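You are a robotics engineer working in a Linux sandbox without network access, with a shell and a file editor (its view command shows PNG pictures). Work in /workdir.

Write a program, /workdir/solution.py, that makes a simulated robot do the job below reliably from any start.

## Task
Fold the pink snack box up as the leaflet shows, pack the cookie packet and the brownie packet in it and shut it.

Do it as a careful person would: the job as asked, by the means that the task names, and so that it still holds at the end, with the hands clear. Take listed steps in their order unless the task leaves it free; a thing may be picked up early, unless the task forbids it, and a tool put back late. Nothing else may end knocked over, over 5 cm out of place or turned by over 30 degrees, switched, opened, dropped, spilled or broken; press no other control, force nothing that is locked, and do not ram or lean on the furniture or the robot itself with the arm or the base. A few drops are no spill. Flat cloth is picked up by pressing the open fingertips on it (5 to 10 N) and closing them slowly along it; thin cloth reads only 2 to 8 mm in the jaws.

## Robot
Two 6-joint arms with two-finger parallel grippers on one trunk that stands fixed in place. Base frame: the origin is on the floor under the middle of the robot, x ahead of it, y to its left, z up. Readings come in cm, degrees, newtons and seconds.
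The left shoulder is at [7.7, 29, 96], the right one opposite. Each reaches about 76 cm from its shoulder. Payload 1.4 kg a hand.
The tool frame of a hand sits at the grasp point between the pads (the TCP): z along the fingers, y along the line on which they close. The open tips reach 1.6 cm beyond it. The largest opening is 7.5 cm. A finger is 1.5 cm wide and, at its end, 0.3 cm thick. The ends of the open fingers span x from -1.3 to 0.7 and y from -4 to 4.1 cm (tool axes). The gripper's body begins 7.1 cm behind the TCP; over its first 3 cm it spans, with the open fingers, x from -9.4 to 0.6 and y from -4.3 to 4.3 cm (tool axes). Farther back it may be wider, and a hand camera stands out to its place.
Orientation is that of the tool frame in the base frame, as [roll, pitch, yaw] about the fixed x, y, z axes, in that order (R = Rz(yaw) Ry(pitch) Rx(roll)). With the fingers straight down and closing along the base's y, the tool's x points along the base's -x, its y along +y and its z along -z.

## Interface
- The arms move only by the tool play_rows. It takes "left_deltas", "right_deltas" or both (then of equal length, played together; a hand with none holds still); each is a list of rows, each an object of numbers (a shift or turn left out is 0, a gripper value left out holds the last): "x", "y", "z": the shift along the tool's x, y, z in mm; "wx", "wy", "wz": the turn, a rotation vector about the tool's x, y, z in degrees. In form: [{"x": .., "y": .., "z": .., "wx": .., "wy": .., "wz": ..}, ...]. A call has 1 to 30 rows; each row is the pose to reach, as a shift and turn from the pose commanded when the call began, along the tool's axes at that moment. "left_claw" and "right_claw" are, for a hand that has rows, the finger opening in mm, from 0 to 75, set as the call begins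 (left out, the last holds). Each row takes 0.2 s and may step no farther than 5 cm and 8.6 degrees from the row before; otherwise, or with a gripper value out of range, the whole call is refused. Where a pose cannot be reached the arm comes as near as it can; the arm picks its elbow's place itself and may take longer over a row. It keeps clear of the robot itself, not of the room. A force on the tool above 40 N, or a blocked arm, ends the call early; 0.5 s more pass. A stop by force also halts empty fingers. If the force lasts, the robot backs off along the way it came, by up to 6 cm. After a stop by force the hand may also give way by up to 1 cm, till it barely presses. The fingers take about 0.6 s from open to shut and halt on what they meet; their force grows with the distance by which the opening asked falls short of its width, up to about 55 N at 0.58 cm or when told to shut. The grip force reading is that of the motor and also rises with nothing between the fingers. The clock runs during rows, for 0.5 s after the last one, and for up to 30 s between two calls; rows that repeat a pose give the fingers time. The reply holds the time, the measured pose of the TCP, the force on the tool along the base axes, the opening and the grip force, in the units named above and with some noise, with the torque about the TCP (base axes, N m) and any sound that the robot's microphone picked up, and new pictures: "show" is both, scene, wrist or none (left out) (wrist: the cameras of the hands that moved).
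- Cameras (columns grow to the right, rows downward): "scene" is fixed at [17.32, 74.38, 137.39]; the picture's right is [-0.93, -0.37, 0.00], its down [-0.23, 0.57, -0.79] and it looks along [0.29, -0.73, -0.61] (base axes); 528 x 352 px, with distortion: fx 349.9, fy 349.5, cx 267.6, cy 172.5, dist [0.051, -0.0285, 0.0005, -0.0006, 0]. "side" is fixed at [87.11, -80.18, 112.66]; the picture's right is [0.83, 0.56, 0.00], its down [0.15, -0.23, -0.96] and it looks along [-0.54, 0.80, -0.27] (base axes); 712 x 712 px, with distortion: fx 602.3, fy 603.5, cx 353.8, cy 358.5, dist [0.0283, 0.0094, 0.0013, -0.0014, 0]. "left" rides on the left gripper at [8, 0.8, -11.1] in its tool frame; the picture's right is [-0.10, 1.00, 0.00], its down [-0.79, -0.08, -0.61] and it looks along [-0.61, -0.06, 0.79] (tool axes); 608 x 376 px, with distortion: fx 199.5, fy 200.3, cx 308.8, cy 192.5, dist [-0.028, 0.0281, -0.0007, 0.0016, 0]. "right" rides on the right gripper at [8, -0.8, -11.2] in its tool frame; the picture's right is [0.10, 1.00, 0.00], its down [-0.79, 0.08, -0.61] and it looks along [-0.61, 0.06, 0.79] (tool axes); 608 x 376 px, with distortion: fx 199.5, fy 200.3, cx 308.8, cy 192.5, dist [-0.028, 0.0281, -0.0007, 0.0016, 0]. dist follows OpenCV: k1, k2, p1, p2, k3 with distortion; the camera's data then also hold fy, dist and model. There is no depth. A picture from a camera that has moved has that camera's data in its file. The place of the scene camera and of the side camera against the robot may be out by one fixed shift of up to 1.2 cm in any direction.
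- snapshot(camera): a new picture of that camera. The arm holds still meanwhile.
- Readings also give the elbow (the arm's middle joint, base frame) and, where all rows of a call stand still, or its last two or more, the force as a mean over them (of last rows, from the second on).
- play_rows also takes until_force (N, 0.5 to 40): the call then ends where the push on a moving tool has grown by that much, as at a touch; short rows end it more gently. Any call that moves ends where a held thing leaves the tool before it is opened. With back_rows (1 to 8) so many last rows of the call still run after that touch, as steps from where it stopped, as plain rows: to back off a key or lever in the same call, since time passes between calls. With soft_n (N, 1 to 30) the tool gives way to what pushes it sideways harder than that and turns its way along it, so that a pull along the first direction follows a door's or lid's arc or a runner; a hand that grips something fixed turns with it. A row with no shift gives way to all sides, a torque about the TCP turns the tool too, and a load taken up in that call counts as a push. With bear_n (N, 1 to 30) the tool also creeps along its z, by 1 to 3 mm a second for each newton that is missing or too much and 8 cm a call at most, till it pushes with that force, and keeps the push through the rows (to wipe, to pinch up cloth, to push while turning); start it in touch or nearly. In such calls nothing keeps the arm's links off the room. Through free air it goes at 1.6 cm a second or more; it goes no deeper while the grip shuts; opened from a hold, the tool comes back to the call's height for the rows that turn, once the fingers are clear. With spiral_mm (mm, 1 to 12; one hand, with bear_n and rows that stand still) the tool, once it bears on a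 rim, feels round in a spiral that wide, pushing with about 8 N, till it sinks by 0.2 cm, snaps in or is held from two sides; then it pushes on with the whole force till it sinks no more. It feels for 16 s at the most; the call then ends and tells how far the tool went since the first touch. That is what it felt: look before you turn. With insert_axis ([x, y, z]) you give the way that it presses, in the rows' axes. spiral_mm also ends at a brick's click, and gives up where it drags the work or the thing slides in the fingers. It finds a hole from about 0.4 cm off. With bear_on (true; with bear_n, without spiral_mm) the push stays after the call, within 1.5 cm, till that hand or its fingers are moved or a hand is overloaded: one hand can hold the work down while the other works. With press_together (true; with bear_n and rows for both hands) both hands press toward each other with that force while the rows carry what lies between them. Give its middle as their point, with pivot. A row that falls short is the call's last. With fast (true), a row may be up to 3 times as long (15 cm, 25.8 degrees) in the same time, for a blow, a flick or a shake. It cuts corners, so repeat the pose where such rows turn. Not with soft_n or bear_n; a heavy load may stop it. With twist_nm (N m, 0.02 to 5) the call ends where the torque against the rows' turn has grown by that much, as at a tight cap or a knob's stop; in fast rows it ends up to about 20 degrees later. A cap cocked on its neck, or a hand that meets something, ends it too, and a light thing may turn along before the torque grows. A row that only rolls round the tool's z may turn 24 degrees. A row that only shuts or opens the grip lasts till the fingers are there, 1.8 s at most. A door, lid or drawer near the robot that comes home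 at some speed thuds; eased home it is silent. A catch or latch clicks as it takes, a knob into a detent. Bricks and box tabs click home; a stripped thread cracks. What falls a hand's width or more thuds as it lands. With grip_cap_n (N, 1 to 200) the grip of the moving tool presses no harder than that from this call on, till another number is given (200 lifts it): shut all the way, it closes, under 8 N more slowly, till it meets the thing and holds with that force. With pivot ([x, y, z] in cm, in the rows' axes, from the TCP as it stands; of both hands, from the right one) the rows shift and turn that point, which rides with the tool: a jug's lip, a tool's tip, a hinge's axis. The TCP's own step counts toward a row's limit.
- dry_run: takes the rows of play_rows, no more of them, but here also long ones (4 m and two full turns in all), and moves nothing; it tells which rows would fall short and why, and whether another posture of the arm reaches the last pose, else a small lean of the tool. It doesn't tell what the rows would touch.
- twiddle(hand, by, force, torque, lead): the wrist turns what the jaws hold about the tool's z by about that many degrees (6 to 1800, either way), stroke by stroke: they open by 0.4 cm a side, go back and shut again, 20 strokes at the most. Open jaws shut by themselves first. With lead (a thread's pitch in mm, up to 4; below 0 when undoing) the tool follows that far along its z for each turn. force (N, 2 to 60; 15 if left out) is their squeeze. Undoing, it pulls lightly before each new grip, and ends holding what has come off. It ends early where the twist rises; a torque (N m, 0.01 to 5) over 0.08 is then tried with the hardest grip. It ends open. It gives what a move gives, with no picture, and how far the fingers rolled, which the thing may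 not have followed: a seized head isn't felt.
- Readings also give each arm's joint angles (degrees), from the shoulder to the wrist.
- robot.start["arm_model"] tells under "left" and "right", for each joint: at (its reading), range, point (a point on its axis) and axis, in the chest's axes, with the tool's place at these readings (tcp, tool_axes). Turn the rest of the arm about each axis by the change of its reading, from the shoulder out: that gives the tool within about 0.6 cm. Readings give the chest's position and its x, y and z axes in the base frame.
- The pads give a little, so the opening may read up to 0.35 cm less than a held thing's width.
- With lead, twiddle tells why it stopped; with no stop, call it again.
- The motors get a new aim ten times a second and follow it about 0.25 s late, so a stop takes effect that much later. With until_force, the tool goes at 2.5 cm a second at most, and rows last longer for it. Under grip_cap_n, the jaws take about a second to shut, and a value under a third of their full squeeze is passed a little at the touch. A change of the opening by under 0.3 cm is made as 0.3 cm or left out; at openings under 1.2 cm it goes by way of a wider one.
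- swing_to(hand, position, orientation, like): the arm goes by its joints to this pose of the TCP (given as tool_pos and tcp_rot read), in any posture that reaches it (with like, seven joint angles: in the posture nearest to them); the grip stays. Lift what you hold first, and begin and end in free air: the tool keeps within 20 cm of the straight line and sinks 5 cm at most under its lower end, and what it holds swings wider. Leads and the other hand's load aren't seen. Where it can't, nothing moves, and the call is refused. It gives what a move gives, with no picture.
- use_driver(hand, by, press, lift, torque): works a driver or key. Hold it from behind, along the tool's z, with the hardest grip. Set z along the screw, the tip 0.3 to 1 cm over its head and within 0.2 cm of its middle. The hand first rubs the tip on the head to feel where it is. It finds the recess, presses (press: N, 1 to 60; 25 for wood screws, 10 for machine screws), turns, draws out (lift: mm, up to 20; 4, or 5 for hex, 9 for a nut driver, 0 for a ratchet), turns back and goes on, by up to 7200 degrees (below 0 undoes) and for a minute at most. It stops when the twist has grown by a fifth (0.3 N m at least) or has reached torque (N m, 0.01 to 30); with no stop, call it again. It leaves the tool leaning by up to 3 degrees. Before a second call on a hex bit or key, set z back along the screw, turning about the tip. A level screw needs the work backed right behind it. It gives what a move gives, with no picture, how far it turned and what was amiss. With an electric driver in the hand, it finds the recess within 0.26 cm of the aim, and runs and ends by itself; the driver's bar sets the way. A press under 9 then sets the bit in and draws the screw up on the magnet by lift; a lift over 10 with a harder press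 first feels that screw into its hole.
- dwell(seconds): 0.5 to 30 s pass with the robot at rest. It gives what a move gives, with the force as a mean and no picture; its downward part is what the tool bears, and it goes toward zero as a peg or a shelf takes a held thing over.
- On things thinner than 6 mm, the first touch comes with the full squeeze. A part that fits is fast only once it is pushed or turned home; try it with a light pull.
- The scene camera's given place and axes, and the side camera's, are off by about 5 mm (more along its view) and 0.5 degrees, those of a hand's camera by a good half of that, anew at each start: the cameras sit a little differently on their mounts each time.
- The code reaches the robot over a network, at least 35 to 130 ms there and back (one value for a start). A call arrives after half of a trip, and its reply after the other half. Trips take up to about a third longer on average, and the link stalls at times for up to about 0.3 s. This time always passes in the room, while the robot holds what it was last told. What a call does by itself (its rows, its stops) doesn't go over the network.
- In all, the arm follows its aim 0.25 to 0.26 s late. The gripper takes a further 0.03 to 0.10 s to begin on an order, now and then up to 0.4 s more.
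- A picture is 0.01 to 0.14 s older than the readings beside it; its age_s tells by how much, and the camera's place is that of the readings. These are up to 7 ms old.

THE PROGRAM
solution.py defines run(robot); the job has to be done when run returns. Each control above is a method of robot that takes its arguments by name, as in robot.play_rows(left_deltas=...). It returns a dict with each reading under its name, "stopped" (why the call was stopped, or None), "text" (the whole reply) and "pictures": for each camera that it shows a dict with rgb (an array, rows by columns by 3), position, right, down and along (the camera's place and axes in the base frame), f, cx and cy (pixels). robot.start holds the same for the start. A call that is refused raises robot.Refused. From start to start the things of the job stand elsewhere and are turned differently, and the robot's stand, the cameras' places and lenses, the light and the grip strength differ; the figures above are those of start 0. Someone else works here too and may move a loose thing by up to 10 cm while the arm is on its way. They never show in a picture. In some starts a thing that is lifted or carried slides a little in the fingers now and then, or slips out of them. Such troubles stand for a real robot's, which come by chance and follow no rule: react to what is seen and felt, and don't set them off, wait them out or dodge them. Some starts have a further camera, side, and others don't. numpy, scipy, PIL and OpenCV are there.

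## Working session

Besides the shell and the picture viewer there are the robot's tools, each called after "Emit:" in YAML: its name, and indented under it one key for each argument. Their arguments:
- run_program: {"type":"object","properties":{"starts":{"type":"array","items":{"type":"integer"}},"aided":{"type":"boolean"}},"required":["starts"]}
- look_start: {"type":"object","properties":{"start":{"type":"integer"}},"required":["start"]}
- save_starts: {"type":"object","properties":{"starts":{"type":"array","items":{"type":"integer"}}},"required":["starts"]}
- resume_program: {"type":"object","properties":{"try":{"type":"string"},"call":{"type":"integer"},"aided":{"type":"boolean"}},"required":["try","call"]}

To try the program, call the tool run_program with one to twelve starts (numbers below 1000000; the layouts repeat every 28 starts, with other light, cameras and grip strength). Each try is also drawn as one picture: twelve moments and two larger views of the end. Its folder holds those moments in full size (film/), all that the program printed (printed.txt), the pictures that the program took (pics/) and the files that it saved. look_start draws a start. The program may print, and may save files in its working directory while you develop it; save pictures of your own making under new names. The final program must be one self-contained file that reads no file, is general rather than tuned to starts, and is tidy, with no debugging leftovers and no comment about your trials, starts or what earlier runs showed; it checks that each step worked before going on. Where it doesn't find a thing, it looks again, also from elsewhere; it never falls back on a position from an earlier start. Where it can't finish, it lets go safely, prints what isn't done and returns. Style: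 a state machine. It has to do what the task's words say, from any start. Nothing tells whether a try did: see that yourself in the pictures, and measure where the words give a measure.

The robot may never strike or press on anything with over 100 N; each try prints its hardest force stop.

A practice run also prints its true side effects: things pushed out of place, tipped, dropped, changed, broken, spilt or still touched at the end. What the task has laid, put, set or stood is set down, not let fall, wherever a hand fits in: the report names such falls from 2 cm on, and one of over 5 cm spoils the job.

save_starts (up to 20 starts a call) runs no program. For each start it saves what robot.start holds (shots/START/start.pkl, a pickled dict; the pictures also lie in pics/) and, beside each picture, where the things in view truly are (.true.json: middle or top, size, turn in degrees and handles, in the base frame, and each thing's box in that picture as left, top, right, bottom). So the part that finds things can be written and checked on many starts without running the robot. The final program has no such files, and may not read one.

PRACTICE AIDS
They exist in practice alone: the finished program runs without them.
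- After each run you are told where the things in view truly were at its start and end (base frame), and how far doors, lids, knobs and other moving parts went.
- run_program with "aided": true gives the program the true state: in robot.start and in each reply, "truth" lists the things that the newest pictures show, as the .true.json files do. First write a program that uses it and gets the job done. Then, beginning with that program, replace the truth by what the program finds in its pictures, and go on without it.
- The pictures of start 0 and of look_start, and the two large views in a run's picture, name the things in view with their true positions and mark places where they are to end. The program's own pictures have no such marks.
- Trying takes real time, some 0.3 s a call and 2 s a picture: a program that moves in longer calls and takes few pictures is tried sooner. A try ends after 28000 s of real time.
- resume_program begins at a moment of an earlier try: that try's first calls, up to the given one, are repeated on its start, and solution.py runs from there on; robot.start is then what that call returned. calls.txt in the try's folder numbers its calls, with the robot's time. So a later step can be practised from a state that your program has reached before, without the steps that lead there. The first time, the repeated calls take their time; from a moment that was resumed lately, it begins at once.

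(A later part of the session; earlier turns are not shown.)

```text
truly, at the start (base frame, cm): pink snack box middle [37.5, 7.9, 76.1], turned -97.0 degrees; cookie packet middle [48.5, -13.7, 77.6], turned -103.0 degrees; pink snack box inside top [37.9, 7.9, 76.3], turned -97.0 degrees; brownie packet middle [46.4, -22.2, 77.6], turned -103.0 degrees; pink snack box front wall middle [28.8, 9.0, 76.1], turned to 0.0 degrees (shut 90.0, open 0.0); pink snack box left front ear middle [30.2, 20.1, 76.1], turned to -0.0 degrees (shut 90.0, open 0.0); pink snack box left outer wall middle [38.8, 19.4, 76.1], turned to 0.0 degrees (shut 90.0, open 0.0); pink snack box left wall top middle [39.2, 22.3, 76.1], turned to 0.0 degrees (shut 90.0, open 0.0); pink snack box right front ear middle [27.6, -2.2, 76.1], turned to -0.0 degrees (shut 90.0, open 0.0); pink snack box left inner wall middle [39.5, 25.2, 76.1], turned to 0.0 degrees (shut 90.0, open 0.0); pink snack box right outer wall middle [36.1, -3.5, 76.1], turned to 0.0 degrees (shut 90.0, open 0.0); pink snack box back wall middle [46.2, 6.9, 76.1], turned to -0.0 degrees (shut 90.0, open 0.0); pink snack box left back ear middle [47.4, 18.0, 76.1], turned to 0.0 degrees (shut 90.0, open 0.0); pink snack box right wall top middle [35.8, -6.4, 76.1], turned to 0.0 degrees (shut 90.0, open 0.0); pink snack box right back ear middle [44.8, -4.2, 76.1], turned to 0.0 degrees (shut 90.0, open 0.0); pink snack box right inner wall middle [35.4, -9.4, 76.1], turned to 0.0 degrees (shut 90.0, open 0.0)
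truly, at the end (base frame, cm): pink snack box middle [40.7, 5.6, 76.1], turned -83.0 degrees; cookie packet middle [41.2, 2.2, 77.3], turned -80.0 degrees; pink snack box inside top [41.1, 5.6, 76.3], turned -83.0 degrees; brownie packet middle [40.8, 8.7, 77.3], turned -85.0 degrees; snack board middle [47.5, -17.9, 76.3], turned -103.0 degrees; pink snack box right wall top middle [41.8, -2.9, 81.5], turned to 84.8 degrees (shut 90.0, open 0.0); pink snack box right front ear middle [38.3, -3.3, 78.7], turned to 89.5 degrees (shut 90.0, open 0.0); pink snack box right outer wall middle [41.8, -3.2, 78.8], turned to 89.5 degrees (shut 90.0, open 0.0); pink snack box right inner wall middle [41.7, -2.5, 78.9], turned to 94.4 degrees (shut 90.0, open 0.0); pink snack box right lid wing middle [41.6, -1.8, 79.3], turned to 98.8 degrees (shut 90.0, open 0.0); pink snack box right back ear middle [45.1, -2.4, 78.6], turned to 89.5 degrees (shut 90.0, open 0.0); pink snack box left wall top middle [39.7, 14.1, 81.5], turned to 83.5 degrees (shut 90.0, open 0.0); pink snack box left front ear middle [36.3, 13.6, 78.7], turned to 89.5 degrees (shut 90.0, open 0.0); pink snack box left outer wall middle [39.7, 14.4, 78.8], turned to 89.5 degrees (shut 90.0, open 0.0); pink snack box left inner wall middle [39.8, 13.7, 78.9], turned to 95.6 degrees (shut 90.0, open 0.0); pink snack box front wall middle [34.6, 4.9, 78.8], turned to 89.6 degrees (shut 90.0, open 0.0)
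truly, parts that move: pink snack box front wall turns from 90 (shut) to 0 (open) degrees: 0 at the start, -4.6 to 91.4 on the way, 89.6 at the end; pink snack box left front ear turns from 90 (shut) to 0 (open) degrees: -0 at the start, -0 to 160.1 on the way, 89.5 at the end; pink snack box left outer wall turns from 90 (shut) to 0 (open) degrees: 0 at the start, -0.2 to 90.6 on the way, 89.5 at the end; pink snack box left wall top turns from 90 (shut) to 0 (open) degrees: 0 at the start, -0.6 to 98.4 on the way, 83.5 at the end; pink snack box right front ear turns from 90 (shut) to 0 (open) degrees: -0 at the start, -0 to 170 on the way, 89.5 at the end; pink snack box left inner wall turns from 90 (shut) to 0 (open) degrees: 0 at the start, 0 to 110.3 on the way, 95.6 at the end; pink snack box right outer wall turns from 90 (shut) to 0 (open) degrees: 0 at the start, 0 to 90.6 on the way, 89.5 at the end; pink snack box back wall turns from 90 (shut) to 0 (open) degrees: -0 at the start, -2.5 to 152.6 on the way, 90.7 at the end
```

```bash
cd /workdir; for s in 113 121 130 131 117 132 138 127 136 137 124 133; do echo "#### $s"; grep -hE "Setback|Not done|Traceback|STOP" runs/040_start$s/out.txt | cut -c1-200; done
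```

```text
#### 113
Not done: the walls are not folded up and locked; the cookie packet is not in the box; the brownie packet is not in the box; the lid is not shut
#### 121
Not done: the walls are not folded up and locked; the cookie packet is not in the box; the brownie packet is not in the box; the lid is not shut
#### 130
365 STOP stopped in row 5 (right hand): the held thing left the tool; the commanded pose is now the measured one
400 STOP stopped in row 4 (right hand): the held thing left the tool; the commanded pose is now the measured one
437 STOP stopped in row 5 (right hand): the held thing left the tool; the commanded pose is now the measured one
474 STOP stopped in row 5 (right hand): the held thing left the tool; the commanded pose is now the measured one
Not done: the lid is not shut
#### 131
Setback in crease_wings: a wing has not been squeezed
#### 117
126 STOP stopped in row 9 (right hand): the arm was blocked; the commanded pose is now the measured one
149 STOP stopped in row 9 (right hand): the arm was blocked; the commanded pose is now the measured one
Setback in put_snack: the box has shifted
#### 132
#### 138
Setback in fold_ears: an ear does not stay folded in
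#### 127
383 STOP stopped in row 5 (right hand): the held thing left the tool; the commanded pose is now the measured one
419 STOP stopped in row 7 (right hand): the held thing left the tool; the commanded pose is now the measured one
Setback in check_lid: the box has shifted
#### 136
Setback in check_lid: the box has shifted
#### 137
#### 124
#### 133
```

```bash
cd /workdir; grep -n "def \|^class " src/job.py; wc -l src/*.py; cat seg.sh
```

```text
9:def heading(azimuth, dip):
13:def azimuth(v):
17:def hands(azimuths, dips, roll=30):
22:def placed(point, R, at=TIP, force=ORIGIN):
27:def lowest(R):
33:def against(frames, push, angle, R):
47:def between(keys, values, at):
54:def cheapest(costs, links):
67:def span(a, b, size):
71:def ramp(angles, values):
80:def shoved(places):
102:class Job:
103:    def __init__(self, robot):
109:    def step(self, point, R, at=TIP, force=ORIGIN):
114:    def imagine(self, place=None, tip=None, **angles):
126:    def supposing(self, x):
139:    def frames(self, **changes):
142:    def level(self):
146:    def choose(self, side, options, other=None):
166:    def plan_push(self, side, push, keys, first=None):
207:    def push_step(self, push, angle, axes, loaded=False):
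211:    def pusher(self, side, push, keys, first=None):
216:    def wait(self, seconds):
220:    def look(self, *cameras, otherwise=(), least=0.4, shift=2.8):
231:    def vantage(self, side, X, shows=None):
247:    def survey(self, side, names, otherwise=(), least=0.4):
258:    def press(self, side, step, force, above=2.5):
265:    def unpress(self, side):
269:    def shut_on(self, side, name):
275:    def grip_pose(self, side):
278:    def carry(self, states, speed=5.0, turn=25.0, riders=(), grips=None):
290:    def let_go(self, *sides, opening=2.5, back=5.5):
297:    def begin(self):
301:    def find_blank(self):
320:    def calibrate(self):
339:    def map_table(self):
356:    def park(self, *sides):
361:    def ear_step(self, ear, axes, angle, inside=0.0, below=0.0, force=ORIGIN):
369:    def ear_pinches(self, ear):
372:    def handle_cost(self, ear):
379:    def plan_ear(self):
408:    def lift_ear(self):
444:    def plan_shoves(self):
465:    def shove_blank(self):
494:    def crowding(self, places, x, margin):
506:    def places(self, yaw, slope, x, margin):
517:    def way_to(self, yaw, slope, x=None, margin=1.2, worth=1.0):
526:    def way(self, goal, x):
537:    def is_at(self, place):
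540:    def pinches(self, name, depths, places, leans):
548:    def take(self, side, name, G, opening=PINCH_OPENING, depth=3.0):
564:    def fixed(self):
568:    def take_side(self, side, states):
574:    def flat_place(self):
579:    def tipped(self, place, tip, front, back=2.0):
585:    def place_blank(self):
629:    def fork(state, force):
633:    def prop_lid(self):
656:    def raise_front(self):
684:    def hold_down(self, side, points, states, force, above=2.5):
692:    def raise_back(self):
717:    def set_back(self):
741:    def hold(self, side, force=7.0):
745:    def plan_grip(self, side, name, places, states, opening):
754:    def take_front(self):
763:        def scoop(a, before=0.0, force=0.0):
782:    def slide(self, holder, way, *riders):
792:    def make_room(self, side, plan, enough=2.0):
813:    def fold_ear(self, side, ear, top, seconds):
834:    def fold_ears(self):
845:    def feel_front(self, side):
851:    def straighten(self, side, angle=90.0):
859:    def hand_over(self):
868:    def square_back(self):
883:    def rolled(self, s):
888:    def bent(self, name, angle):
895:    def roll_axes(self, roll, lean):
901:    def rolling(self, roll, angle, force=0.0):
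914:    def roll_poses(self, roll, angles, force):
917:    def roll_over(self, rolls, angles, force, lift=0.0):
928:    def fold_side(self):
936:        def raising(roll, lean, a, loaded=False):
940:        def beside(roll, lean):
943:        def plan():
987:    def lock_side(self):
992:        def squeeze(path, force, opening=0):
1028:    def place_box(self):
1053:    def mind_snacks(self, *others):
1058:    def note(self, name, T):
1065:    def lying(self, T):
1072:    def spot(self, name, view):
1082:    def find_snack(self, name):
1098:    def plan_snack(self, name):
1116:    def take_snack(self):
1145:    def set_down(self, side, step):
1154:    def put_snack(self):
1184:    def through(self, **angles):
1189:    def hand_at(self, side, x):
1193:    def pinch_poses(self, name, G, states, others, opening):
1198:    def turn_flaps(self, *legs):
1206:    def fold_wings(self):
1228:    def crease_wings(self):
1261:    def unroll(self, side, roll):
1272:    def fold_tuck(self):
1296:    def hold_ridge(self, states, force):
1309:    def closing(self, lid, tuck):
1313:    def lower_lid(self):
1329:    def expect_lid(self, lid, tuck):
1337:    def straddle(self, R, place, lid, tuck, opening, force=0.0):
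1345:    def tuck_in(self):
1352:        def pressing(R, place, angle, force):
1383:    def check_lid(self):
1396:    def finish(self):
1402:    def withdraw(self):
1415:    def take_stock(self):
1438:    def next_step(self):
1456:    def give_up(self):
1470:    def advance(self, state):
   383 src/arm.py
   131 src/dev.py
    25 src/dev0.py
     8 src/devv.py
  1526 src/job.py
   140 src/kin.py
   183 src/model.py
    67 src/rig0.py
   492 src/see.py
  2955 total
#!/bin/bash
# seg.sh RUN FROM TO : log lines between two checkpoints
awk -v a=$2 -v b=$3 '/^== /{n=$2+0; if(n>=b&&on){print substr($0,1,60); exit} if(n>=a&&!on){on=1; print substr($0,1,40); next} if(on){print substr($0,1,40); next}} on{print substr($0,1,170)}' runs/$1*/out.txt
```

```bash
cd /workdir; for s in 113 121 130; do echo "#### $s"; grep "^==" runs/040_start$s/out.txt | cut -c1-30 | tr '\n' ' '; echo; done
```

```text
#### 113
== 0 t0 c2 -> find_blank co=49 == 0 t0 c3 -> calibrate co=49. == 17 t36 c8 -> map_table co=4 == 19 t45 c17 -> lift_ear co=4 == 40 t95 c27 -> place_blank e == 54 t134 c41 -> prop_lid F=- == 64 t156 c46 -> raise_front  == 73 t192 c58 -> raise_back F == 84 t232 c69 -> set_back F=3 == 96 t293 c92 -> take_front l == 106 t310 c94 -> fold_ears F == 128 t380 c122 -> hand_over  == 139 t400 c127 -> fold_ears  == 161 t491 c184 -> square_bac == 165 t507 c189 -> fold_side  == 191 t556 c203 -> lock_side  == 222 t613 c204 -> give_up F= == 227 t624 c204 -> None F=54  
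#### 121
== 0 t0 c2 -> find_blank co=55 == 0 t0 c3 -> calibrate co=55. == 17 t36 c8 -> map_table co=5 == 19 t46 c17 -> lift_ear co=5 == 43 t100 c27 -> place_blank  == 59 t137 c38 -> place_blank  == 69 t170 c54 -> prop_lid F=- == 79 t193 c59 -> raise_front  == 91 t232 c71 -> raise_back F == 102 t276 c85 -> set_back F= == 114 t339 c110 -> take_front == 124 t355 c112 -> fold_ears  == 146 t444 c157 -> hand_over  == 157 t466 c160 -> fold_ears  == 179 t537 c184 -> square_bac == 183 t552 c189 -> fold_side  == 207 t603 c210 -> lock_side  == 238 t661 c211 -> give_up F= == 243 t672 c212 -> None efR=9 
#### 130
== 0 t0 c2 -> find_blank co=42 == 0 t0 c4 -> calibrate co=42. == 17 t35 c8 -> map_table co=4 == 19 t43 c15 -> lift_ear co=4 == 40 t89 c23 -> place_blank e == 51 t114 c32 -> prop_lid F=- == 61 t135 c36 -> raise_front  == 70 t171 c48 -> raise_back F == 82 t213 c60 -> set_back F=3 == 95 t276 c85 -> take_front B == 105 t294 c91 -> fold_ears F == 122 t352 c112 -> hand_over  == 132 t366 c114 -> fold_ears  == 149 t430 c138 -> square_bac == 153 t445 c141 -> fold_side  == 184 t505 c159 -> lock_side  == 193 t519 c159 -> fold_side  == 210 t554 c170 -> lock_side  == 219 t569 c170 -> place_box  == 229 t584 c173 -> take_snack == 240 t603 c174 -> put_snack  == 250 t626 c180 -> take_snack == 261 t642 c181 -> put_snack  == 272 t664 c185 -> take_snack == 272 t664 c185 -> place_box  == 272 t664 c185 -> fold_wings == 295 t751 c197 -> crease_win == 311 t781 c201 -> fold_tuck  == 335 t823 c209 -> lower_lid  == 348 t889 c263 -> tuck_in F= == 364 t921 c266 -> check_lid  == 372 t961 c361 -> lower_lid  == 383 t1017 c400 -> tuck_in F == 399 t1045 c401 -> check_lid == 407 t1085 c434 -> lower_lid == 418 t1128 c456 -> tuck_in F == 436 t1157 c457 -> check_lid == 444 t1197 c497 -> lower_lid == 455 t1250 c528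 -> tuck_in F == 473 t1279 c529 -> check_lid == 481 t1319 c576 -> lower_lid == 481 t1319 c576 -> give_up F == 484 t1326 c576 -> None F=90 
```

```bash
cd /workdir; sed -n 1,300p src/job.py
```

```text
# ---------------------------------------------------------------- choosing poses
ORIGIN = np.zeros(3)
PINCH_OPENING = 2.6
CORNERS = np.insert(OUTLINE[0], 2, 0, 1)


def heading(azimuth, dip):
    return np.array([cos(dip) * cos(azimuth), cos(dip) * sin(azimuth), -sin(dip)])


def azimuth(v):
    return math.degrees(math.atan2(v[1], v[0]))


def hands(azimuths, dips, roll=30):
    """Tool axes with the fingers pointing each of these ways, at every roll."""
    return [aim(heading(a, d), heading(a, d - 90)) @ rot(UP, r) for a in azimuths for d in dips for r in range(0, 360, roll)]


def placed(point, R, at=TIP, force=ORIGIN):
    """The step with these axes that has this point of the tool at that point."""
    return Step(pose(R, point - R @ at), force, at)


def lowest(R):
    """The part of the shut fingertips that meets a level surface first."""
    x, y = np.clip(-R[2, :2] / 0.15, -1, 1)
    return np.array([0.75 * x - 0.05, 0.3 * y, 1.6])


def against(frames, push, angle, R):
    """The step at which a finger, its tip behind the push's point, just touches the panels' outside."""
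    *point, force = (value(angle) if callable(value) else value for value in (*push.point, push.force))
    ks = [NAMES.index(n) for n in push.panels]
    F, balls = frames[ks[0]], hand_balls(push.opening)[:FINGER_BALLS]
    finger = -math.copysign(1, R[:, 1] @ F[:3, 2])
    step = placed(apply(F, (*point, 0)), R, TIP + (0, finger * push.opening / 2, 0), F[:3, 2] * force)
    balls = balls[balls[:, 1] * finger > 0] if push.opening else balls
    P = apply(inv(F) @ step.T, balls[:, :3])
    beside = np.maximum((P[:, :2] @ FENCES[ks, :, :2].transpose(0, 2, 1) + FENCES[ks, None, :, 2]).max(-1).min(0), 0)
    over = beside < balls[:, 3]
    return step.moved(-F[:3, 2] * (P[over, 2] + np.sqrt(balls[over, 3] ** 2 - beside[over] ** 2)).max())


def between(keys, values, at):
    """The tool axes at this place between the keys."""
    k = np.interp(at, keys, np.arange(len(keys)))
    i = min(int(k), len(keys) - 2)
    return blend(pose(values[i]), pose(values[i + 1]), k - i)[:3, :3]


def cheapest(costs, links):
    """The cheapest way to pick one of each layer, and what it costs."""
    total, before = costs[0], []
    for cost, link in zip(costs[1:], links):
        ways = total[:, None] + link
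        total = cost + ways.min(0)
        before.append(ways.argmin(0))
    chain = [int(total.argmin())]
    for best in before[::-1]:
        chain.insert(0, int(best[chain[0]]))
    return chain, total.min()


def span(a, b, size):
    return np.linspace(a, b, max(2, math.ceil(abs(b - a) / size) + 1))


def ramp(angles, values):
    return lambda angle: np.interp(angle, angles, values)


# Shoves of the flat blank: a point on a straight edge, the azimuth of the push on the blank, and its length.
SHOVES = [(complex(s * u, v), 90 + s * (inward - 90) + slant, length) for s in (1, -1) for slant in (-20, 0, 20) for length in (5, 10, 15)
          for u, v, inward in ((2.5, -11.5, 90), (6.5, -11.5, 90), (19.9, 0, 180), (12.1, 19, 180), (3, 28, -90), (18, 5.8, -90), (18, -5.8, 90))]


def shoved(places):
    """For each of these places and each shove, the places that the sliding blank takes, and the fingertip's as x + iy."""
    point, way, length = (np.array(column)[:, None] for column in zip(*SHOVES))
    lever, force = point - BLANK_MIDDLE, np.exp(1j * np.radians(way))
    rate = (lever.conj() * force).imag / BLANK_RADIUS ** 2 + 1e-6
    turn = rate * length / np.abs(force + 1j * rate * lever) * np.linspace(0, 1, 5)
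    shift = (BLANK_MIDDLE + 1j * force / rate) * (1 - np.exp(1j * turn))
    before = np.exp(1j * np.radians(places[:, 2, None, None]))
    middle = (places[:, :2] @ (1, 1j))[:, None, None] + before * shift
    return np.stack([middle.real, middle.imag, places[:, 2, None, None] + np.degrees(turn)], -1), middle + before * np.exp(1j * turn) * point


# What is pushed, where, the box's state at each angle, and how hard. With an opening, the panel lies between the
# fingers. Sway lists other angles that the back wall may take meanwhile.
Push = collections.namedtuple('Push', 'panels point state force opening sway', defaults=[0.0, ()])
# A flap that is rolled over: where along its crease, the hand's tilt along it, the camera's side and the first lean.
Roll = collections.namedtuple('Roll', 'flap place tilt camera lean')
# A packet in a hand: the hand's pose on it, its pose to come in the box, and the step at which it was taken.
Cargo = collections.namedtuple('Cargo', 'side name grip slot source')


# ---------------------------------------------------------------- the job
class Job:
    def __init__(self, robot):
        self.rig = Rig(robot)
        self.world = self.rig.world
        self.grips, self.snacks, self.packed, self.views, self.sights, self.locked = {}, {}, {}, [], [], []
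        self.visits, self.cargo, self.roll = collections.Counter(), None, None

    def step(self, point, R, at=TIP, force=ORIGIN):
        """A step given in the box's frame."""
        B = self.world.box()
        return placed(apply(B, point), B[:3, :3] @ R, np.asarray(at, float), B[:3, :3] @ force)

    def imagine(self, place=None, tip=None, **angles):
        """The estimate as it would be with the box placed, tipped or folded otherwise."""
        x = self.world.x.copy()
        if place is not None:
            x[World.PLACE] = place
        if tip is not None:
            x[World.TIP] = tip
        for name, angle in angles.items():
            x[self.world.index(name)] = angle
        return x

    @contextlib.contextmanager
    def supposing(self, x):
        """Plan as if the box, with the hands that grip it, were in this state."""
        real = self.world.x, {arm: arm.supposed for arm in self.rig.arms.values()}
        for side, name in self.grips.items():
            self.rig.arms[side].supposed = self.world.frames(x)[NAMES.index(name)] @ self.grip_pose(side)
        self.world.x = x
        try:
            yield
        finally:
            self.world.x = real[0]
            for arm, T in real[1].items():
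                arm.supposed = T

    def frames(self, **changes):
        return self.world.frames(self.imagine(**changes))

    def level(self):
        """The axes of the box as it would stand flat on the table."""
        return rot(UP, self.world.x[World.PLACE][2])

    def choose(self, side, options, other=None):
        """Of options (cost, poses, result) the result with the least cost and trouble, and that sum."""
        other = self.rig.arms[OTHER[side]].balls() if other is None else other
        strain = self.rig.arms[side].strain
        bounded = [(cost + max(strain(T) for T, *_ in poses), cost, poses, result) for cost, poses, result in options]
        best, least = None, np.inf
        for bound, cost, poses, result in sorted(bounded, key=lambda option: option[0]):
            if bound >= least:
                break
            worst = 0.0
            for T, opening, frames, *near in poses:
                worst = max(worst, self.rig.trouble(side, T, opening, frames, *near or [other]))
                if cost + worst >= least:
                    break
            else:
                best, least = result, cost + worst
                chosen = poses  #D
        explain(self, side, least, chosen, other)  #D
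        return best, least

    def plan_push(self, side, push, keys, first=None):
        """Tool axes for a push at these angles, so that the arm has room all the way and turns little; and the trouble."""
        arm, other, level = self.rig.arms[side], self.rig.arms[OTHER[side]].balls(), self.level()
        lids, on_lid = [self.frames(back=a) for a in push.sway], CARRIES[NAMES.index('lid')][:, None, None]
        trouble = lambda step, frames: self.rig.trouble(side, step.T, push.opening, [frames] + [np.where(on_lid, F, frames) for F in lids], other)
        layers, costs, joints = [], [], []
        for angle in keys:
            frames, options = self.world.frames(push.state(angle)), []
            normal = frames[NAMES.index(push.panels[0])][:3, 2]
            for R in [first] if first is not None and not layers else PUSH_AXES:
                _, across, facing = normal @ level @ R
                if facing > -0.5 and (abs(across) > 0.65 or not push.opening) or R is first:
                    step = against(frames, push, angle, level @ R)
                    cost = (max(-facing - (0.2 if push.opening else 0.1), facing - 0.75 - 0.25 * abs(normal[2]), 0) / 0.4) ** 2
                    cost += step.force @ step.force * (1 - facing ** 2) / 40
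                    options.append((arm.strain(step.T), cost, step, R, np.sign(across) * push.opening))
            options.sort(key=lambda option: option[0])
            options = options[:max(20, sum(option[0] < 1.5 for option in options))]
            entering = not layers and not push.opening
            costs.append(np.array([cost + max(trouble(step, frames), entering and trouble(step.back(ENTRY), frames))
                                   for _, cost, step, _, _ in options]))
            joints.append([(*solve_arm(side, step.T)[0] * (1, 1, 1, 1, 1, 0.7), 100 * finger) for _, _, step, _, finger in options])
            layers.append([option[3] for option in options])
        links, tried = [(cdist(a, b) / 70) ** 2 for a, b in zip(joints, joints[1:])], {}
        for _ in range(150):
            chain, total = cheapest(costs, links)
            axes = [layer[i] for layer, i in zip(layers, chain)]
            new = [link for link in zip(itertools.count(), chain, chain[1:]) if link not in tried]
            for k, i, j in new:
                worst = max(trouble(self.push_step(push, a, between(keys, axes, a)), self.world.frames(push.state(a)))
                            for a in np.linspace(keys[k], keys[k + 1], 5)[1:-1])
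                tried[k, i, j] = extra = max(2 * worst - costs[k][i] - costs[k + 1][j], 0)
                links[k][i, j] += extra
                if extra > 1:
                    links[k] += 0.1 * extra * np.outer(*(np.exp(-(cdist(q, [q[n]])[:, 0] / 40) ** 2) for q, n in zip(joints[k:], (i, j))))
            if not new:
                break
        explain(self, side, total, [(self.push_step(push, a, between(keys, axes, a)).T, push.opening, self.world.frames(push.state(a))) for a in span(keys[0], keys[-1], 7)], other)  #D
        poses = [(self.push_step(push, a, between(keys, axes, a)), self.world.frames(push.state(a))) for a in span(keys[0], keys[-1], 7)]
        return axes, max(itertools.starmap(trouble, poses + [(poses[0][0].back(ENTRY), poses[0][1])] * (not push.opening)))

    def push_step(self, push, angle, axes, loaded=False):
        step = against(self.world.frames(push.state(angle)), push, angle, self.level() @ axes)
        return step if loaded else step.pushing(ORIGIN)

    def pusher(self, side, push, keys, first=None):
        """A function that gives the steps of this push from one angle to another; only a rising one bears its force."""
        axes = self.make_room(side, lambda: self.plan_push(side, push, keys, first))
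        return lambda a, b: [self.push_step(push, c, between(keys, axes, c), b > a) for c in span(a, b, 7)]

    def wait(self, seconds):
        for part in np.diff(span(0, seconds, 30)):
            self.rig.take(self.rig.robot.dwell(seconds=max(float(part), 0.5)))

    def look(self, *cameras, otherwise=(), least=0.4, shift=2.8):
        """Bring the estimate up to date; gives the share of the box's edges that show where they should."""
        before = apply(self.world.box(), CORNERS)
        fit, self.views = self.rig.look(*cameras, otherwise=otherwise)
        report(self.rig, fit, self.views)  #D
        if fit['seen'].sum() < ENOUGH_SEEN:
            return 0.0
        need(fit['share'] >= least, 'the box is not as it should be')
        need(np.abs(apply(self.world.box(), CORNERS) - before)[:, :2].max() < shift, 'the box has shifted')
        return fit['share']

    def vantage(self, side, X, shows=None):
        """Bring this hand's camera to where it sees these points; shows(eye) tells which of them it would see well."""
        rig, frames = self.rig, self.world.frames()
        arm, other = rig.arms[side], rig.arms[OTHER[side]].balls()
        middle, lens, options = X.mean(0), self.world.lens[side][:3, 3], []
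        now = solve_arm(side, arm.goal.T)[0]
        for R in hands(range(0, 360, 45), (80, 62, 45), 45):
            eye = middle - R @ (-0.25, 0, 0.97) * 23
            T = pose(R, eye - R @ lens)
            if arm.strain(T) < 0.5:
                seen = (first_hit(frames, eye, X)[1] > 0.96) * ~hidden(other, eye, X) * (shows(eye) if shows else 1)
                turn = np.linalg.norm((solve_arm(side, T)[0] - now) * SWEEP)
                options.append((3 * (1 - seen.mean()) + (turn / 60) ** 2 + R[2, 2] + 1, [(T, arm.opening, frames)], T))
        if options:
            rig.travel(side, self.choose(side, options)[0])

    def survey(self, side, names, otherwise=(), least=0.4):
        """Look at these panels from where they show well."""
        mine = np.nonzero(np.isin(RIM_PANEL, [NAMES.index(n) for n in names]))[0][::3]
        F = self.world.frames()[RIM_PANEL[mine]]
        X = np.einsum('nij,nj->ni', F[:, :3, :3], RIM_POINT[mine]) + F[:, :3, 3]
        self.vantage(side, X, lambda eye: np.minimum(np.abs(((X - eye) * F[:, :3, 2]).sum(1)) / 7, 1))
        held = self.grips or any(arm.goal.force.any() for arm in self.rig.arms.values())
        share = self.look(side, otherwise=otherwise, least=least, shift=2.8 if held else np.inf)
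        need(share > 0, 'too little of the box shows')

    # ------------------------------------------------------------ holding
    def press(self, side, step, force, above=2.5):
        """Hold the card down with the shut fingertips."""
        self.rig.travel(side, step.moved(above * UP), 0)
        self.rig.settle(side, 0.25)
        self.rig.move({side: [step.moved(0.2 * UP).pushing(-1.5 * UP), step.pushing(-force * UP)]}, speed=3.5)
        brief(self.rig, side, 'press')  #D

    def unpress(self, side):
        free = self.rig.arms[side].goal.pushing(ORIGIN)
        self.rig.move({side: [free, free.moved(2.5 * UP)]}, speed=6)

    def shut_on(self, side, name):
        self.rig.move({}, claws={side: 0}, rest=2, grip_cap_n=200)
        brief(self.rig, side, 'shut')  #D
        self.grips[side] = name
        need(self.rig.arms[side].opening > 0.1, 'the fingers have missed the card')

    def grip_pose(self, side):
        return inv(self.world.frames()[NAMES.index(self.grips[side])]) @ self.rig.arms[side].pose()

    def carry(self, states, speed=5.0, turn=25.0, riders=(), grips=None):
        """Take the panels that the hands grip through these states of the box."""
        frames, grips = [self.world.frames(x) for x in states], grips or {side: self.grip_pose(side) for side in self.grips}
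        paths = {side: [Step(F[NAMES.index(self.grips[side])] @ G, at=ORIGIN) for F in frames] for side, G in grips.items()}
        for side in riders:
            goal = self.rig.arms[side].goal
            paths[side] = [Step(F[0] @ inv(self.world.box()) @ goal.T, goal.force, goal.at) for F in frames]
        self.rig.move(paths, speed, turn)
        self.world.suppose(states[-1])
        for side in grips: brief(self.rig, side, 'carried')  #D
        need(all(self.rig.arms[side].opening > 0.1 for side in grips), 'the card has slipped out of the fingers')

    def let_go(self, *sides, opening=2.5, back=5.5):
        self.rig.insist({}, claws=dict.fromkeys(sides, opening), grip_cap_n=200)
        self.rig.insist({side: self.rig.arms[side].goal.back(back) for side in sides}, speed=6)
        for side in sides:
            self.grips.pop(side, None)

    # ------------------------------------------------------------ getting to know the table
    def begin(self):
        self.sights = [self.rig.view(camera, self.rig.reply if camera in self.rig.reply.get('pictures', ()) else None) for camera in CAMERAS]
        return 'find_blank'
```

```bash
cd /workdir; sed -n 741,1052p src/job.py
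```

```text
    def hold(self, side, force=7.0):
        """Press the gripped box onto the table."""
        self.rig.move({side: self.rig.arms[side].goal.pushing(-force * UP)})

    def plan_grip(self, side, name, places, states, opening):
        """The best of the ways to take this wall from above, given states that the box is to go through; and its cost."""
        k, options = NAMES.index(name), []
        frames = [self.world.frames(x) for x in states]
        for G, _, v, lean in self.pinches(name, (4.0 if name == 'front' else 4.8,), places, [SIDE[side] * a for a in (15, 25, 35, 45)]):
            poses = [(F[k] @ G, opening, F) for F in frames] + [(frames[0][k] @ G @ pose(None, (0, 0, -5)), opening, frames[0])]
            options.append((((abs(lean) - 35) / 25) ** 2 + 0.1 * (5 - abs(v)), poses, G))
        return self.choose(side, options)

    def take_front(self):
        """With the base held down, the right hand pushes the front wall upright with one finger and shuts on it."""
        rig, rest = self.rig, self.world.angle('front')
        upright = self.imagine(front=90)
        if not rig.arms['left'].goal.force.any():
            self.hold_down('left', FLAP_POINTS, [self.world.x, upright], 14)
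        G = self.plan_grip('right', 'front', (4, 5), [upright], SCOOP_OPENING)[0]
        top = Step(self.world.frames(upright)[NAMES.index('front')] @ G, at=ORIGIN)

        def scoop(a, before=0.0, force=0.0):
            shift = (0, SCOOP_OPENING / 2 - WALL * cos(a) - CARD / 2 - before, min(WALL * sin(a) - 4.0, 0))
            return top.moved(self.level() @ shift).pushing(self.level() @ (0, force * sin(a), force * cos(a)))
        rig.travel('right', scoop(rest, 1.2).back(6.5), SCOOP_OPENING)
        self.look('right')
        top = Step(self.frames(front=90)[NAMES.index('front')] @ G, at=ORIGIN)
        rest = self.world.angle('front')
        rig.move({'right': scoop(rest, 1.0)}, speed=5)
        rig.move({'right': [scoop(a, 0, 3.0) for a in span(rest, 65, 5)]}, speed=3)
        brief(rig, 'right', 'scooped')  #D
        self.shut_on('right', 'front')
        rig.move({'right': top})
        self.unpress('left')
        self.world.expect(3.0, front=90)
        self.world.loosen(0.4, 1.5)
        self.look('left', 'right')
        return 'fold_ears'

    # ------------------------------------------------------------ ears and side walls
    def slide(self, holder, way, *riders):
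        """Slide the held box along this way; the riders keep their poses on it."""
        if self.is_at(way[-1]):
            return
        self.hold(holder, 0)
        self.carry([self.imagine(place) for place in way], speed=7, riders=riders)
        self.hold(holder)
        self.world.loosen(0.5, 2)
        self.look(holder, *riders)

    def make_room(self, side, plan, enough=2.0):
        """Give this hand's plan. Where it has trouble, the other hand first slides the box to a better place."""
        holder, (result, trouble) = OTHER[side], plan()
        if trouble < enough or self.grips.get(holder) not in ('front', 'outerL', 'outerR'):
            return result
        goals, crowding, cost = self.places(*WALL_YAW, self.world.x, 1.2)
        cost, tried, i = cost / 3 + 4 * crowding, [(trouble - 0.3, 0, result)], 0
        while min(tried)[0] > enough and len(tried) < 9:
            cost += min(trouble, 5) * np.exp(-np.square((goals - goals[i]) / (5, 7, 11)).sum(1))
            i = cost.argmin()
            with self.supposing(self.imagine(goals[i])):
                result, trouble = plan()
                trouble = max(trouble, self.rig.trouble(holder, self.rig.arms[holder].pose(), 0.3, self.world.frames(), FAR_AWAY))
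            tried.append((trouble + crowding[i] + 1e-3 * len(tried), i, result))
        print('room', *[f'{goals[i].round().astype(int)} {t:.1f}' for t, i, _ in tried])  #D
        _, i, result = min(tried)
        if i:
            self.park(side)
            self.slide(holder, self.way(goals[i], self.world.x))
        return result

    def fold_ear(self, side, ear, top, seconds):
        """Sweep an ear round far beyond square, so that it springs back to square."""
        rig, s = self.rig, SIGN[ear[-1]]
        point = ramp((40, 120), (s * 12.2, s * 12.8)), 8.3 * (1 if 'b' in ear else -1)
        push = Push((ear,), point, lambda a: self.imagine(**{ear: a}), 1.2, sway=(81, 92))
        first = self.world.angle(ear) - 15
        steps = self.pusher(side, push, span(first, top, 45))
        rig.travel(side, steps(first, first)[0].back(ENTRY), 0)
        self.look(side)
        rig.move({side: steps(first, first)[0]}, speed=6)
        rig.move({side: steps(first, top)}, speed=6)
        brief(rig, side, 'swept')  #D
        self.wait(seconds)
        rig.move({side: steps(top, 70)}, speed=7, turn=40)
        self.world.expect(8.0, **{ear: 92})
        if 'b' in ear:
            self.world.expect(6.0, back=72)
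        self.world.loosen(0.3, 1)
        self.survey(side, (ear,))
        brief(rig, side, 'rest')  #D

    def fold_ears(self):
        """While one hand holds the front wall, the other folds in the two ears on its side."""
        holder = next(iter(self.grips))
        side = OTHER[holder]
        for ear in ('ear_b' + side[0].upper(), 'ear_f' + side[0].upper()):
            for _ in range(2):
                if self.world.angle(ear) < EAR_DONE:
                    self.fold_ear(side, ear, 158, 4)
            need(self.world.angle(ear) > EAR_DONE - 5, 'an ear does not stay folded in')
        return 'hand_over' if side == 'left' else 'square_back'

    def feel_front(self, side):
        """Take the front wall's angle from the tilt of the fingers that hold it."""
        _, y, z = self.level().T @ self.rig.arms[side].pose()[:3, 1]
        self.world.expect(1.0, front=math.degrees(math.acos(z * np.sign(y))) - 1)
        return self.world.angle('front')

    def straighten(self, side, angle=90.0):
        """Turn the held front wall upright. Where it leans out, its ears stand in the side walls' way."""
        for _ in range(2):
            if abs(self.feel_front(side) - angle) > 1.5:
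                self.carry([self.imagine(front=angle + 0.5)])
                self.hold(side)
        self.feel_front(side)

    def hand_over(self):
        self.feel_front('right')
        G = self.make_room('left', lambda: self.plan_grip('left', 'front', (-3, -4, -5), [self.world.x, self.rolled(1)], PINCH_OPENING))
        self.take('left', 'front', G)
        self.hold('right', 0)
        self.let_go('right')
        self.hold('left')
        return 'fold_ears'

    def square_back(self):
        """Folding the ears leaves the back wall leaning out; push it upright again."""
        rig, first = self.rig, self.world.angle('back') - 6
        lean = Push(('lid', 'wingR'), (6.0, 17.5), lambda a: self.imagine(back=a, lid=0), ramp((80, 95), (0.4, 1.0)))
        push = self.pusher('right', lean, (first, 95))
        start = push(first, first)[0]
        rig.travel('right', start.back(ENTRY), 0)
        rig.move({'right': start}, speed=8)
        rig.move({'right': push(first, 95)}, speed=6, rest=5)
        brief(rig, 'right', 'squared')  #D
        rig.move({'right': push(95, 76)}, speed=4)
        brief(rig, 'right', 'left')  #D
        self.world.expect(2.5, back=86, lid=1)
        return 'fold_side'

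    def rolled(self, s):
        """The box rolled about its other side's crease, so that the flap on this side is off the table."""
        other = {'outer' + ('L' if s > 0 else 'R'): ROLL} if self.world.angle('outer' + ('L' if s > 0 else 'R')) < 45 else {}
        return self.imagine(tip=(0, -s * ROLL, HALF_X * sin(ROLL)), **other)

    def bent(self, name, angle):
        """The estimate with this flap bent so far; an inner wall shares the bend with its wall's top."""
        if name.startswith('inner'):
            top = min(0.75 * angle, 25 + 0.4 * angle, 65)
            return self.imagine(**{'outer' + name[-1]: 90, 'top' + name[-1]: top, name: angle - top})
        return self.imagine(**{name: angle})

    def roll_axes(self, roll, lean):
        """The tool axes that straddle a flap's crease, in the frame of the panel that carries it."""
        k = NAMES.index(roll.flap)
        along, out = np.abs(AXIS[k]), -cross(AXIS[k], UP)
        return rot(AXIS[k], -lean) @ aim(sin(roll.tilt) * along - cos(roll.tilt) * out, roll.camera * along)

    def rolling(self, roll, angle, force=0.0):
        """The step and opening at which one fingertip bends a flap so far while the other is behind its wall."""
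        k, frames = NAMES.index(roll.flap), self.world.frames(self.bent(roll.flap, angle))
        inner = roll.flap.startswith('inner')
        wall, flap = frames[NAMES.index('outer' + roll.flap[-1] if inner else 'lid')], frames[k]
        lever = 3.8 if inner else np.interp(angle, (75, 120), (3.6, 3.0))
        point = PIVOT[k] + roll.place * np.abs(AXIS[k]) - lever * cross(AXIS[k], UP)
        tip = apply(flap, point - (CARD / 2 + 0.45 * max(cos(angle), 0)) * UP)
        opening = max(apply(inv(wall), tip)[2], 0) + np.interp(angle, (100, 140, 180), (1.0, 0.3, 0.05))
        R = self.roll_axes(roll, np.interp(angle, (0, 80), (roll.lean, 0)))
        at = np.array([0, np.sign(R[2, 1]) * opening / 2, 1.6])
        return placed(tip, wall[:3, :3] @ R, at, force * flap[:3, 2]), opening

    def roll_poses(self, roll, angles, force):
        return [(*self.rolling(roll, a, force), self.world.frames(self.bent(roll.flap, a))) for a in angles]

    def roll_over(self, rolls, angles, force, lift=0.0):
        """Roll flaps over their creases and squeeze them against the panels that carry them."""
        rig = self.rig
        for angle in angles:
            steps, openings = zip(*(self.rolling(roll, angle, force) for roll in rolls.values()))
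            rig.insist(dict(zip(rolls, steps)), claws=dict(zip(rolls, openings)), speed=4)
            for side in rolls: brief(rig, side, f'roll {angle}')  #D
        steps = {side: self.rolling(roll, 180)[0].moved(lift * UP) for side, roll in rolls.items()}
        rig.insist(steps, claws=dict.fromkeys(rolls, 0), speed=1.5, rest=3, grip_cap_n=20)
        for side in rolls: brief(rig, side, 'shut')  #D

    def fold_side(self):
        """Push a side flap upright, roll its inner wall over the ears and squeeze it home."""
        rig, holder = self.rig, next(iter(self.grips))
        side = OTHER[holder]
        s, S = SIDE[side], side[0].upper()
        outer, inner = 'outer' + S, 'inner' + S
        flap = Push((inner,), (s * 18.4, 0), lambda a: self.imagine(**{outer: a}), 1.4)

        def raising(roll, lean, a, loaded=False):
            R = rot((0, -s, 0), 90) @ self.roll_axes(roll, np.interp(a, (20, 90), (lean, roll.lean)))
            return self.push_step(flap._replace(point=(s * 18.4, roll.place)), a, R, loaded)

        def beside(roll, lean):
            return raising(roll, lean, 20).moved(self.level() @ (s * 3.3, 0, 0.6))

        def plan():
            options = []
            for tilt, v, lean in itertools.product((22, 30, 38, 46), (0, -1), (50, 40, 32)):
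                roll = Roll(inner, v, tilt, -1, 22)
                with self.supposing(self.imagine(goal)):
                    poses = [(*p, rig.arms[holder].balls()) for p in self.roll_poses(roll, (0, 50, 110, 175), 3.5)]
                poses += [(raising(roll, lean, a).T, 0, self.frames(**{outer: a})) for a in (20, 55)]
                poses += [(beside(roll, lean).back(distance), 0, self.world.frames()) for distance in (0, 2)]
                options.append((tilt / 100 - 0.1 * v + (50 - lean) / 40, poses, (roll, lean)))
            return self.choose(side, options)
        goal = self.way_to(*WALL_YAW, self.imagine(**{outer: 90}), 2.5)[-1] if side == 'right' else None
        roll, lean = self.make_room(side, plan)
        print('side', roll, lean)  #D
        rig.travel(side, beside(roll, lean).back(2), 0)
        self.look(side)
        self.hold(holder, 0)
        flat, grips = self.world.x.copy(), {holder: self.grip_pose(holder)}
        deep = lambda a, loaded: raising(roll, lean, a, loaded).moved(self.level() @ (-s * np.interp(a, (20, 60), (0.7, 0)), 0, 0))
        way_under = [beside(roll, lean), deep(20, False)]
        self.carry([self.rolled(s)], grips=grips)
        rig.move({side: way_under}, speed=5)
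        brief(rig, side, 'under')  #D
        self.carry([flat], grips=grips)
        self.hold(holder, 8)
        rig.move({side: [deep(a, True) for a in span(20, 88, 7)]}, speed=6)
        brief(rig, side, 'outer')  #D
        if side == 'right':
            self.straighten(holder)
        missed = self.imagine()
        self.world.expect(4.0, **{outer: 83})
        self.world.expect(3.0, **{'top' + S: 5, inner: 5})
        self.world.loosen(0.4, 1.2)
        self.look(holder, side, otherwise=[missed])
        if self.world.angle(outer) < 60:
            return 'fold_side'
        if side == 'right':
            self.slide(holder, self.way(goal, self.world.x), side)
            self.straighten(holder)
        rig.clicks = 0
        self.roll_over({side: roll}, WALL_KEYS, 3.3, 0.7)
        self.world.suppose(self.bent(inner, 180))
        self.grips[side], self.roll = outer, roll
        return 'lock_side'

    def lock_side(self):
        """Squeeze the inner wall home and draw it down, so that its tabs click into their slots."""
        rig, (holder, side) = self.rig, self.grips
        home, S = rig.arms[side].goal.pushing(ORIGIN), side[0].upper()

        def squeeze(path, force, opening=0):
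            rig.insist({side: path}, claws={side: opening}, speed=2, rest=3, grip_cap_n=force)
            brief(rig, side, f'lock {force}')  #D
        for attempt, (grip, pull) in enumerate(((6, 11), (10, 16), (4, 9), (8, 14), (14, 22))):
            if attempt:
                squeeze(home.moved(-0.9 * UP), 25)
                squeeze(home, 25, 1.8)
                if side == 'right':
                    self.straighten(holder, (93, 88, 95, 91)[attempt - 1])
            if rig.clicks < 2:
                squeeze(home, 200 if rig.arms[side].opening > 1.1 else 25)
            if rig.arms[side].opening < 0.5:
                self.let_go(side, back=7)
                raise Setback('a side wall has slipped from the fingers')
            if rig.clicks < 2:
                squeeze([home.pushing(-3 * UP), home.moved(-0.7 * UP).pushing(-pull * UP)], grip)
            if rig.clicks >= 2:
                break
        else:
            print('The tabs of a side wall do not click home')
            for step, opening in (self.rolling(self.roll, angle) for angle in (140, 100, 50)):
                squeeze(step, 200, opening)
            self.let_go(side, opening=WIDE_OPENING)
            return 'give_up'
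        squeeze(home.moved(-0.7 * UP), 30)
        squeeze(home.moved(-0.5 * UP), 200, 2.6)
        self.locked.append(S)
        self.world.expect(0.2, **{n + S: angle for n, angle in LOCKED.items()})
        self.world.expect(2.0 if side == 'right' else 0.2, front=88.5, back=88.5)
        self.world.loosen(0.4, 1.5)
        squeeze(home, 200)
        self.hold(holder, 0)
        self.let_go(holder, back=7)
        self.hold(side)
        return 'fold_side' if side == 'right' else 'place_box'

    def place_box(self):
        """Slide the open box by its left wall to where it is to be packed and shut."""
        loose, ways = [name for name in SNACKS if name not in self.packed], []
        for margin in (2.5, 5, 8, 11) if loose else (1.2,):
            way = self.way_to(*LID_YAW, margin=margin, worth=1 if self.grips else 4)
            with self.supposing(self.imagine(way[-1])):
                cost = max((self.plan_snack(name)[1] for name in loose), default=0)
            ways.append((cost + margin / 10, way))
            if cost < 2:
                break
        self.mind_snacks()
        way = min(ways, key=operator.itemgetter(0))[1]
        if not self.is_at(way[-1]):
            self.park('right')
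            if not self.grips:
                self.take_side('left', [self.imagine(way[-1])])
            self.slide('left', way)
        if self.grips:
            self.hold('left', 0)
            self.let_go('left', back=7)
            self.world.loosen(0.4, 1.5)
            self.look('left')
        return 'take_snack' if loose else 'fold_wings'

    # ------------------------------------------------------------ packing
```

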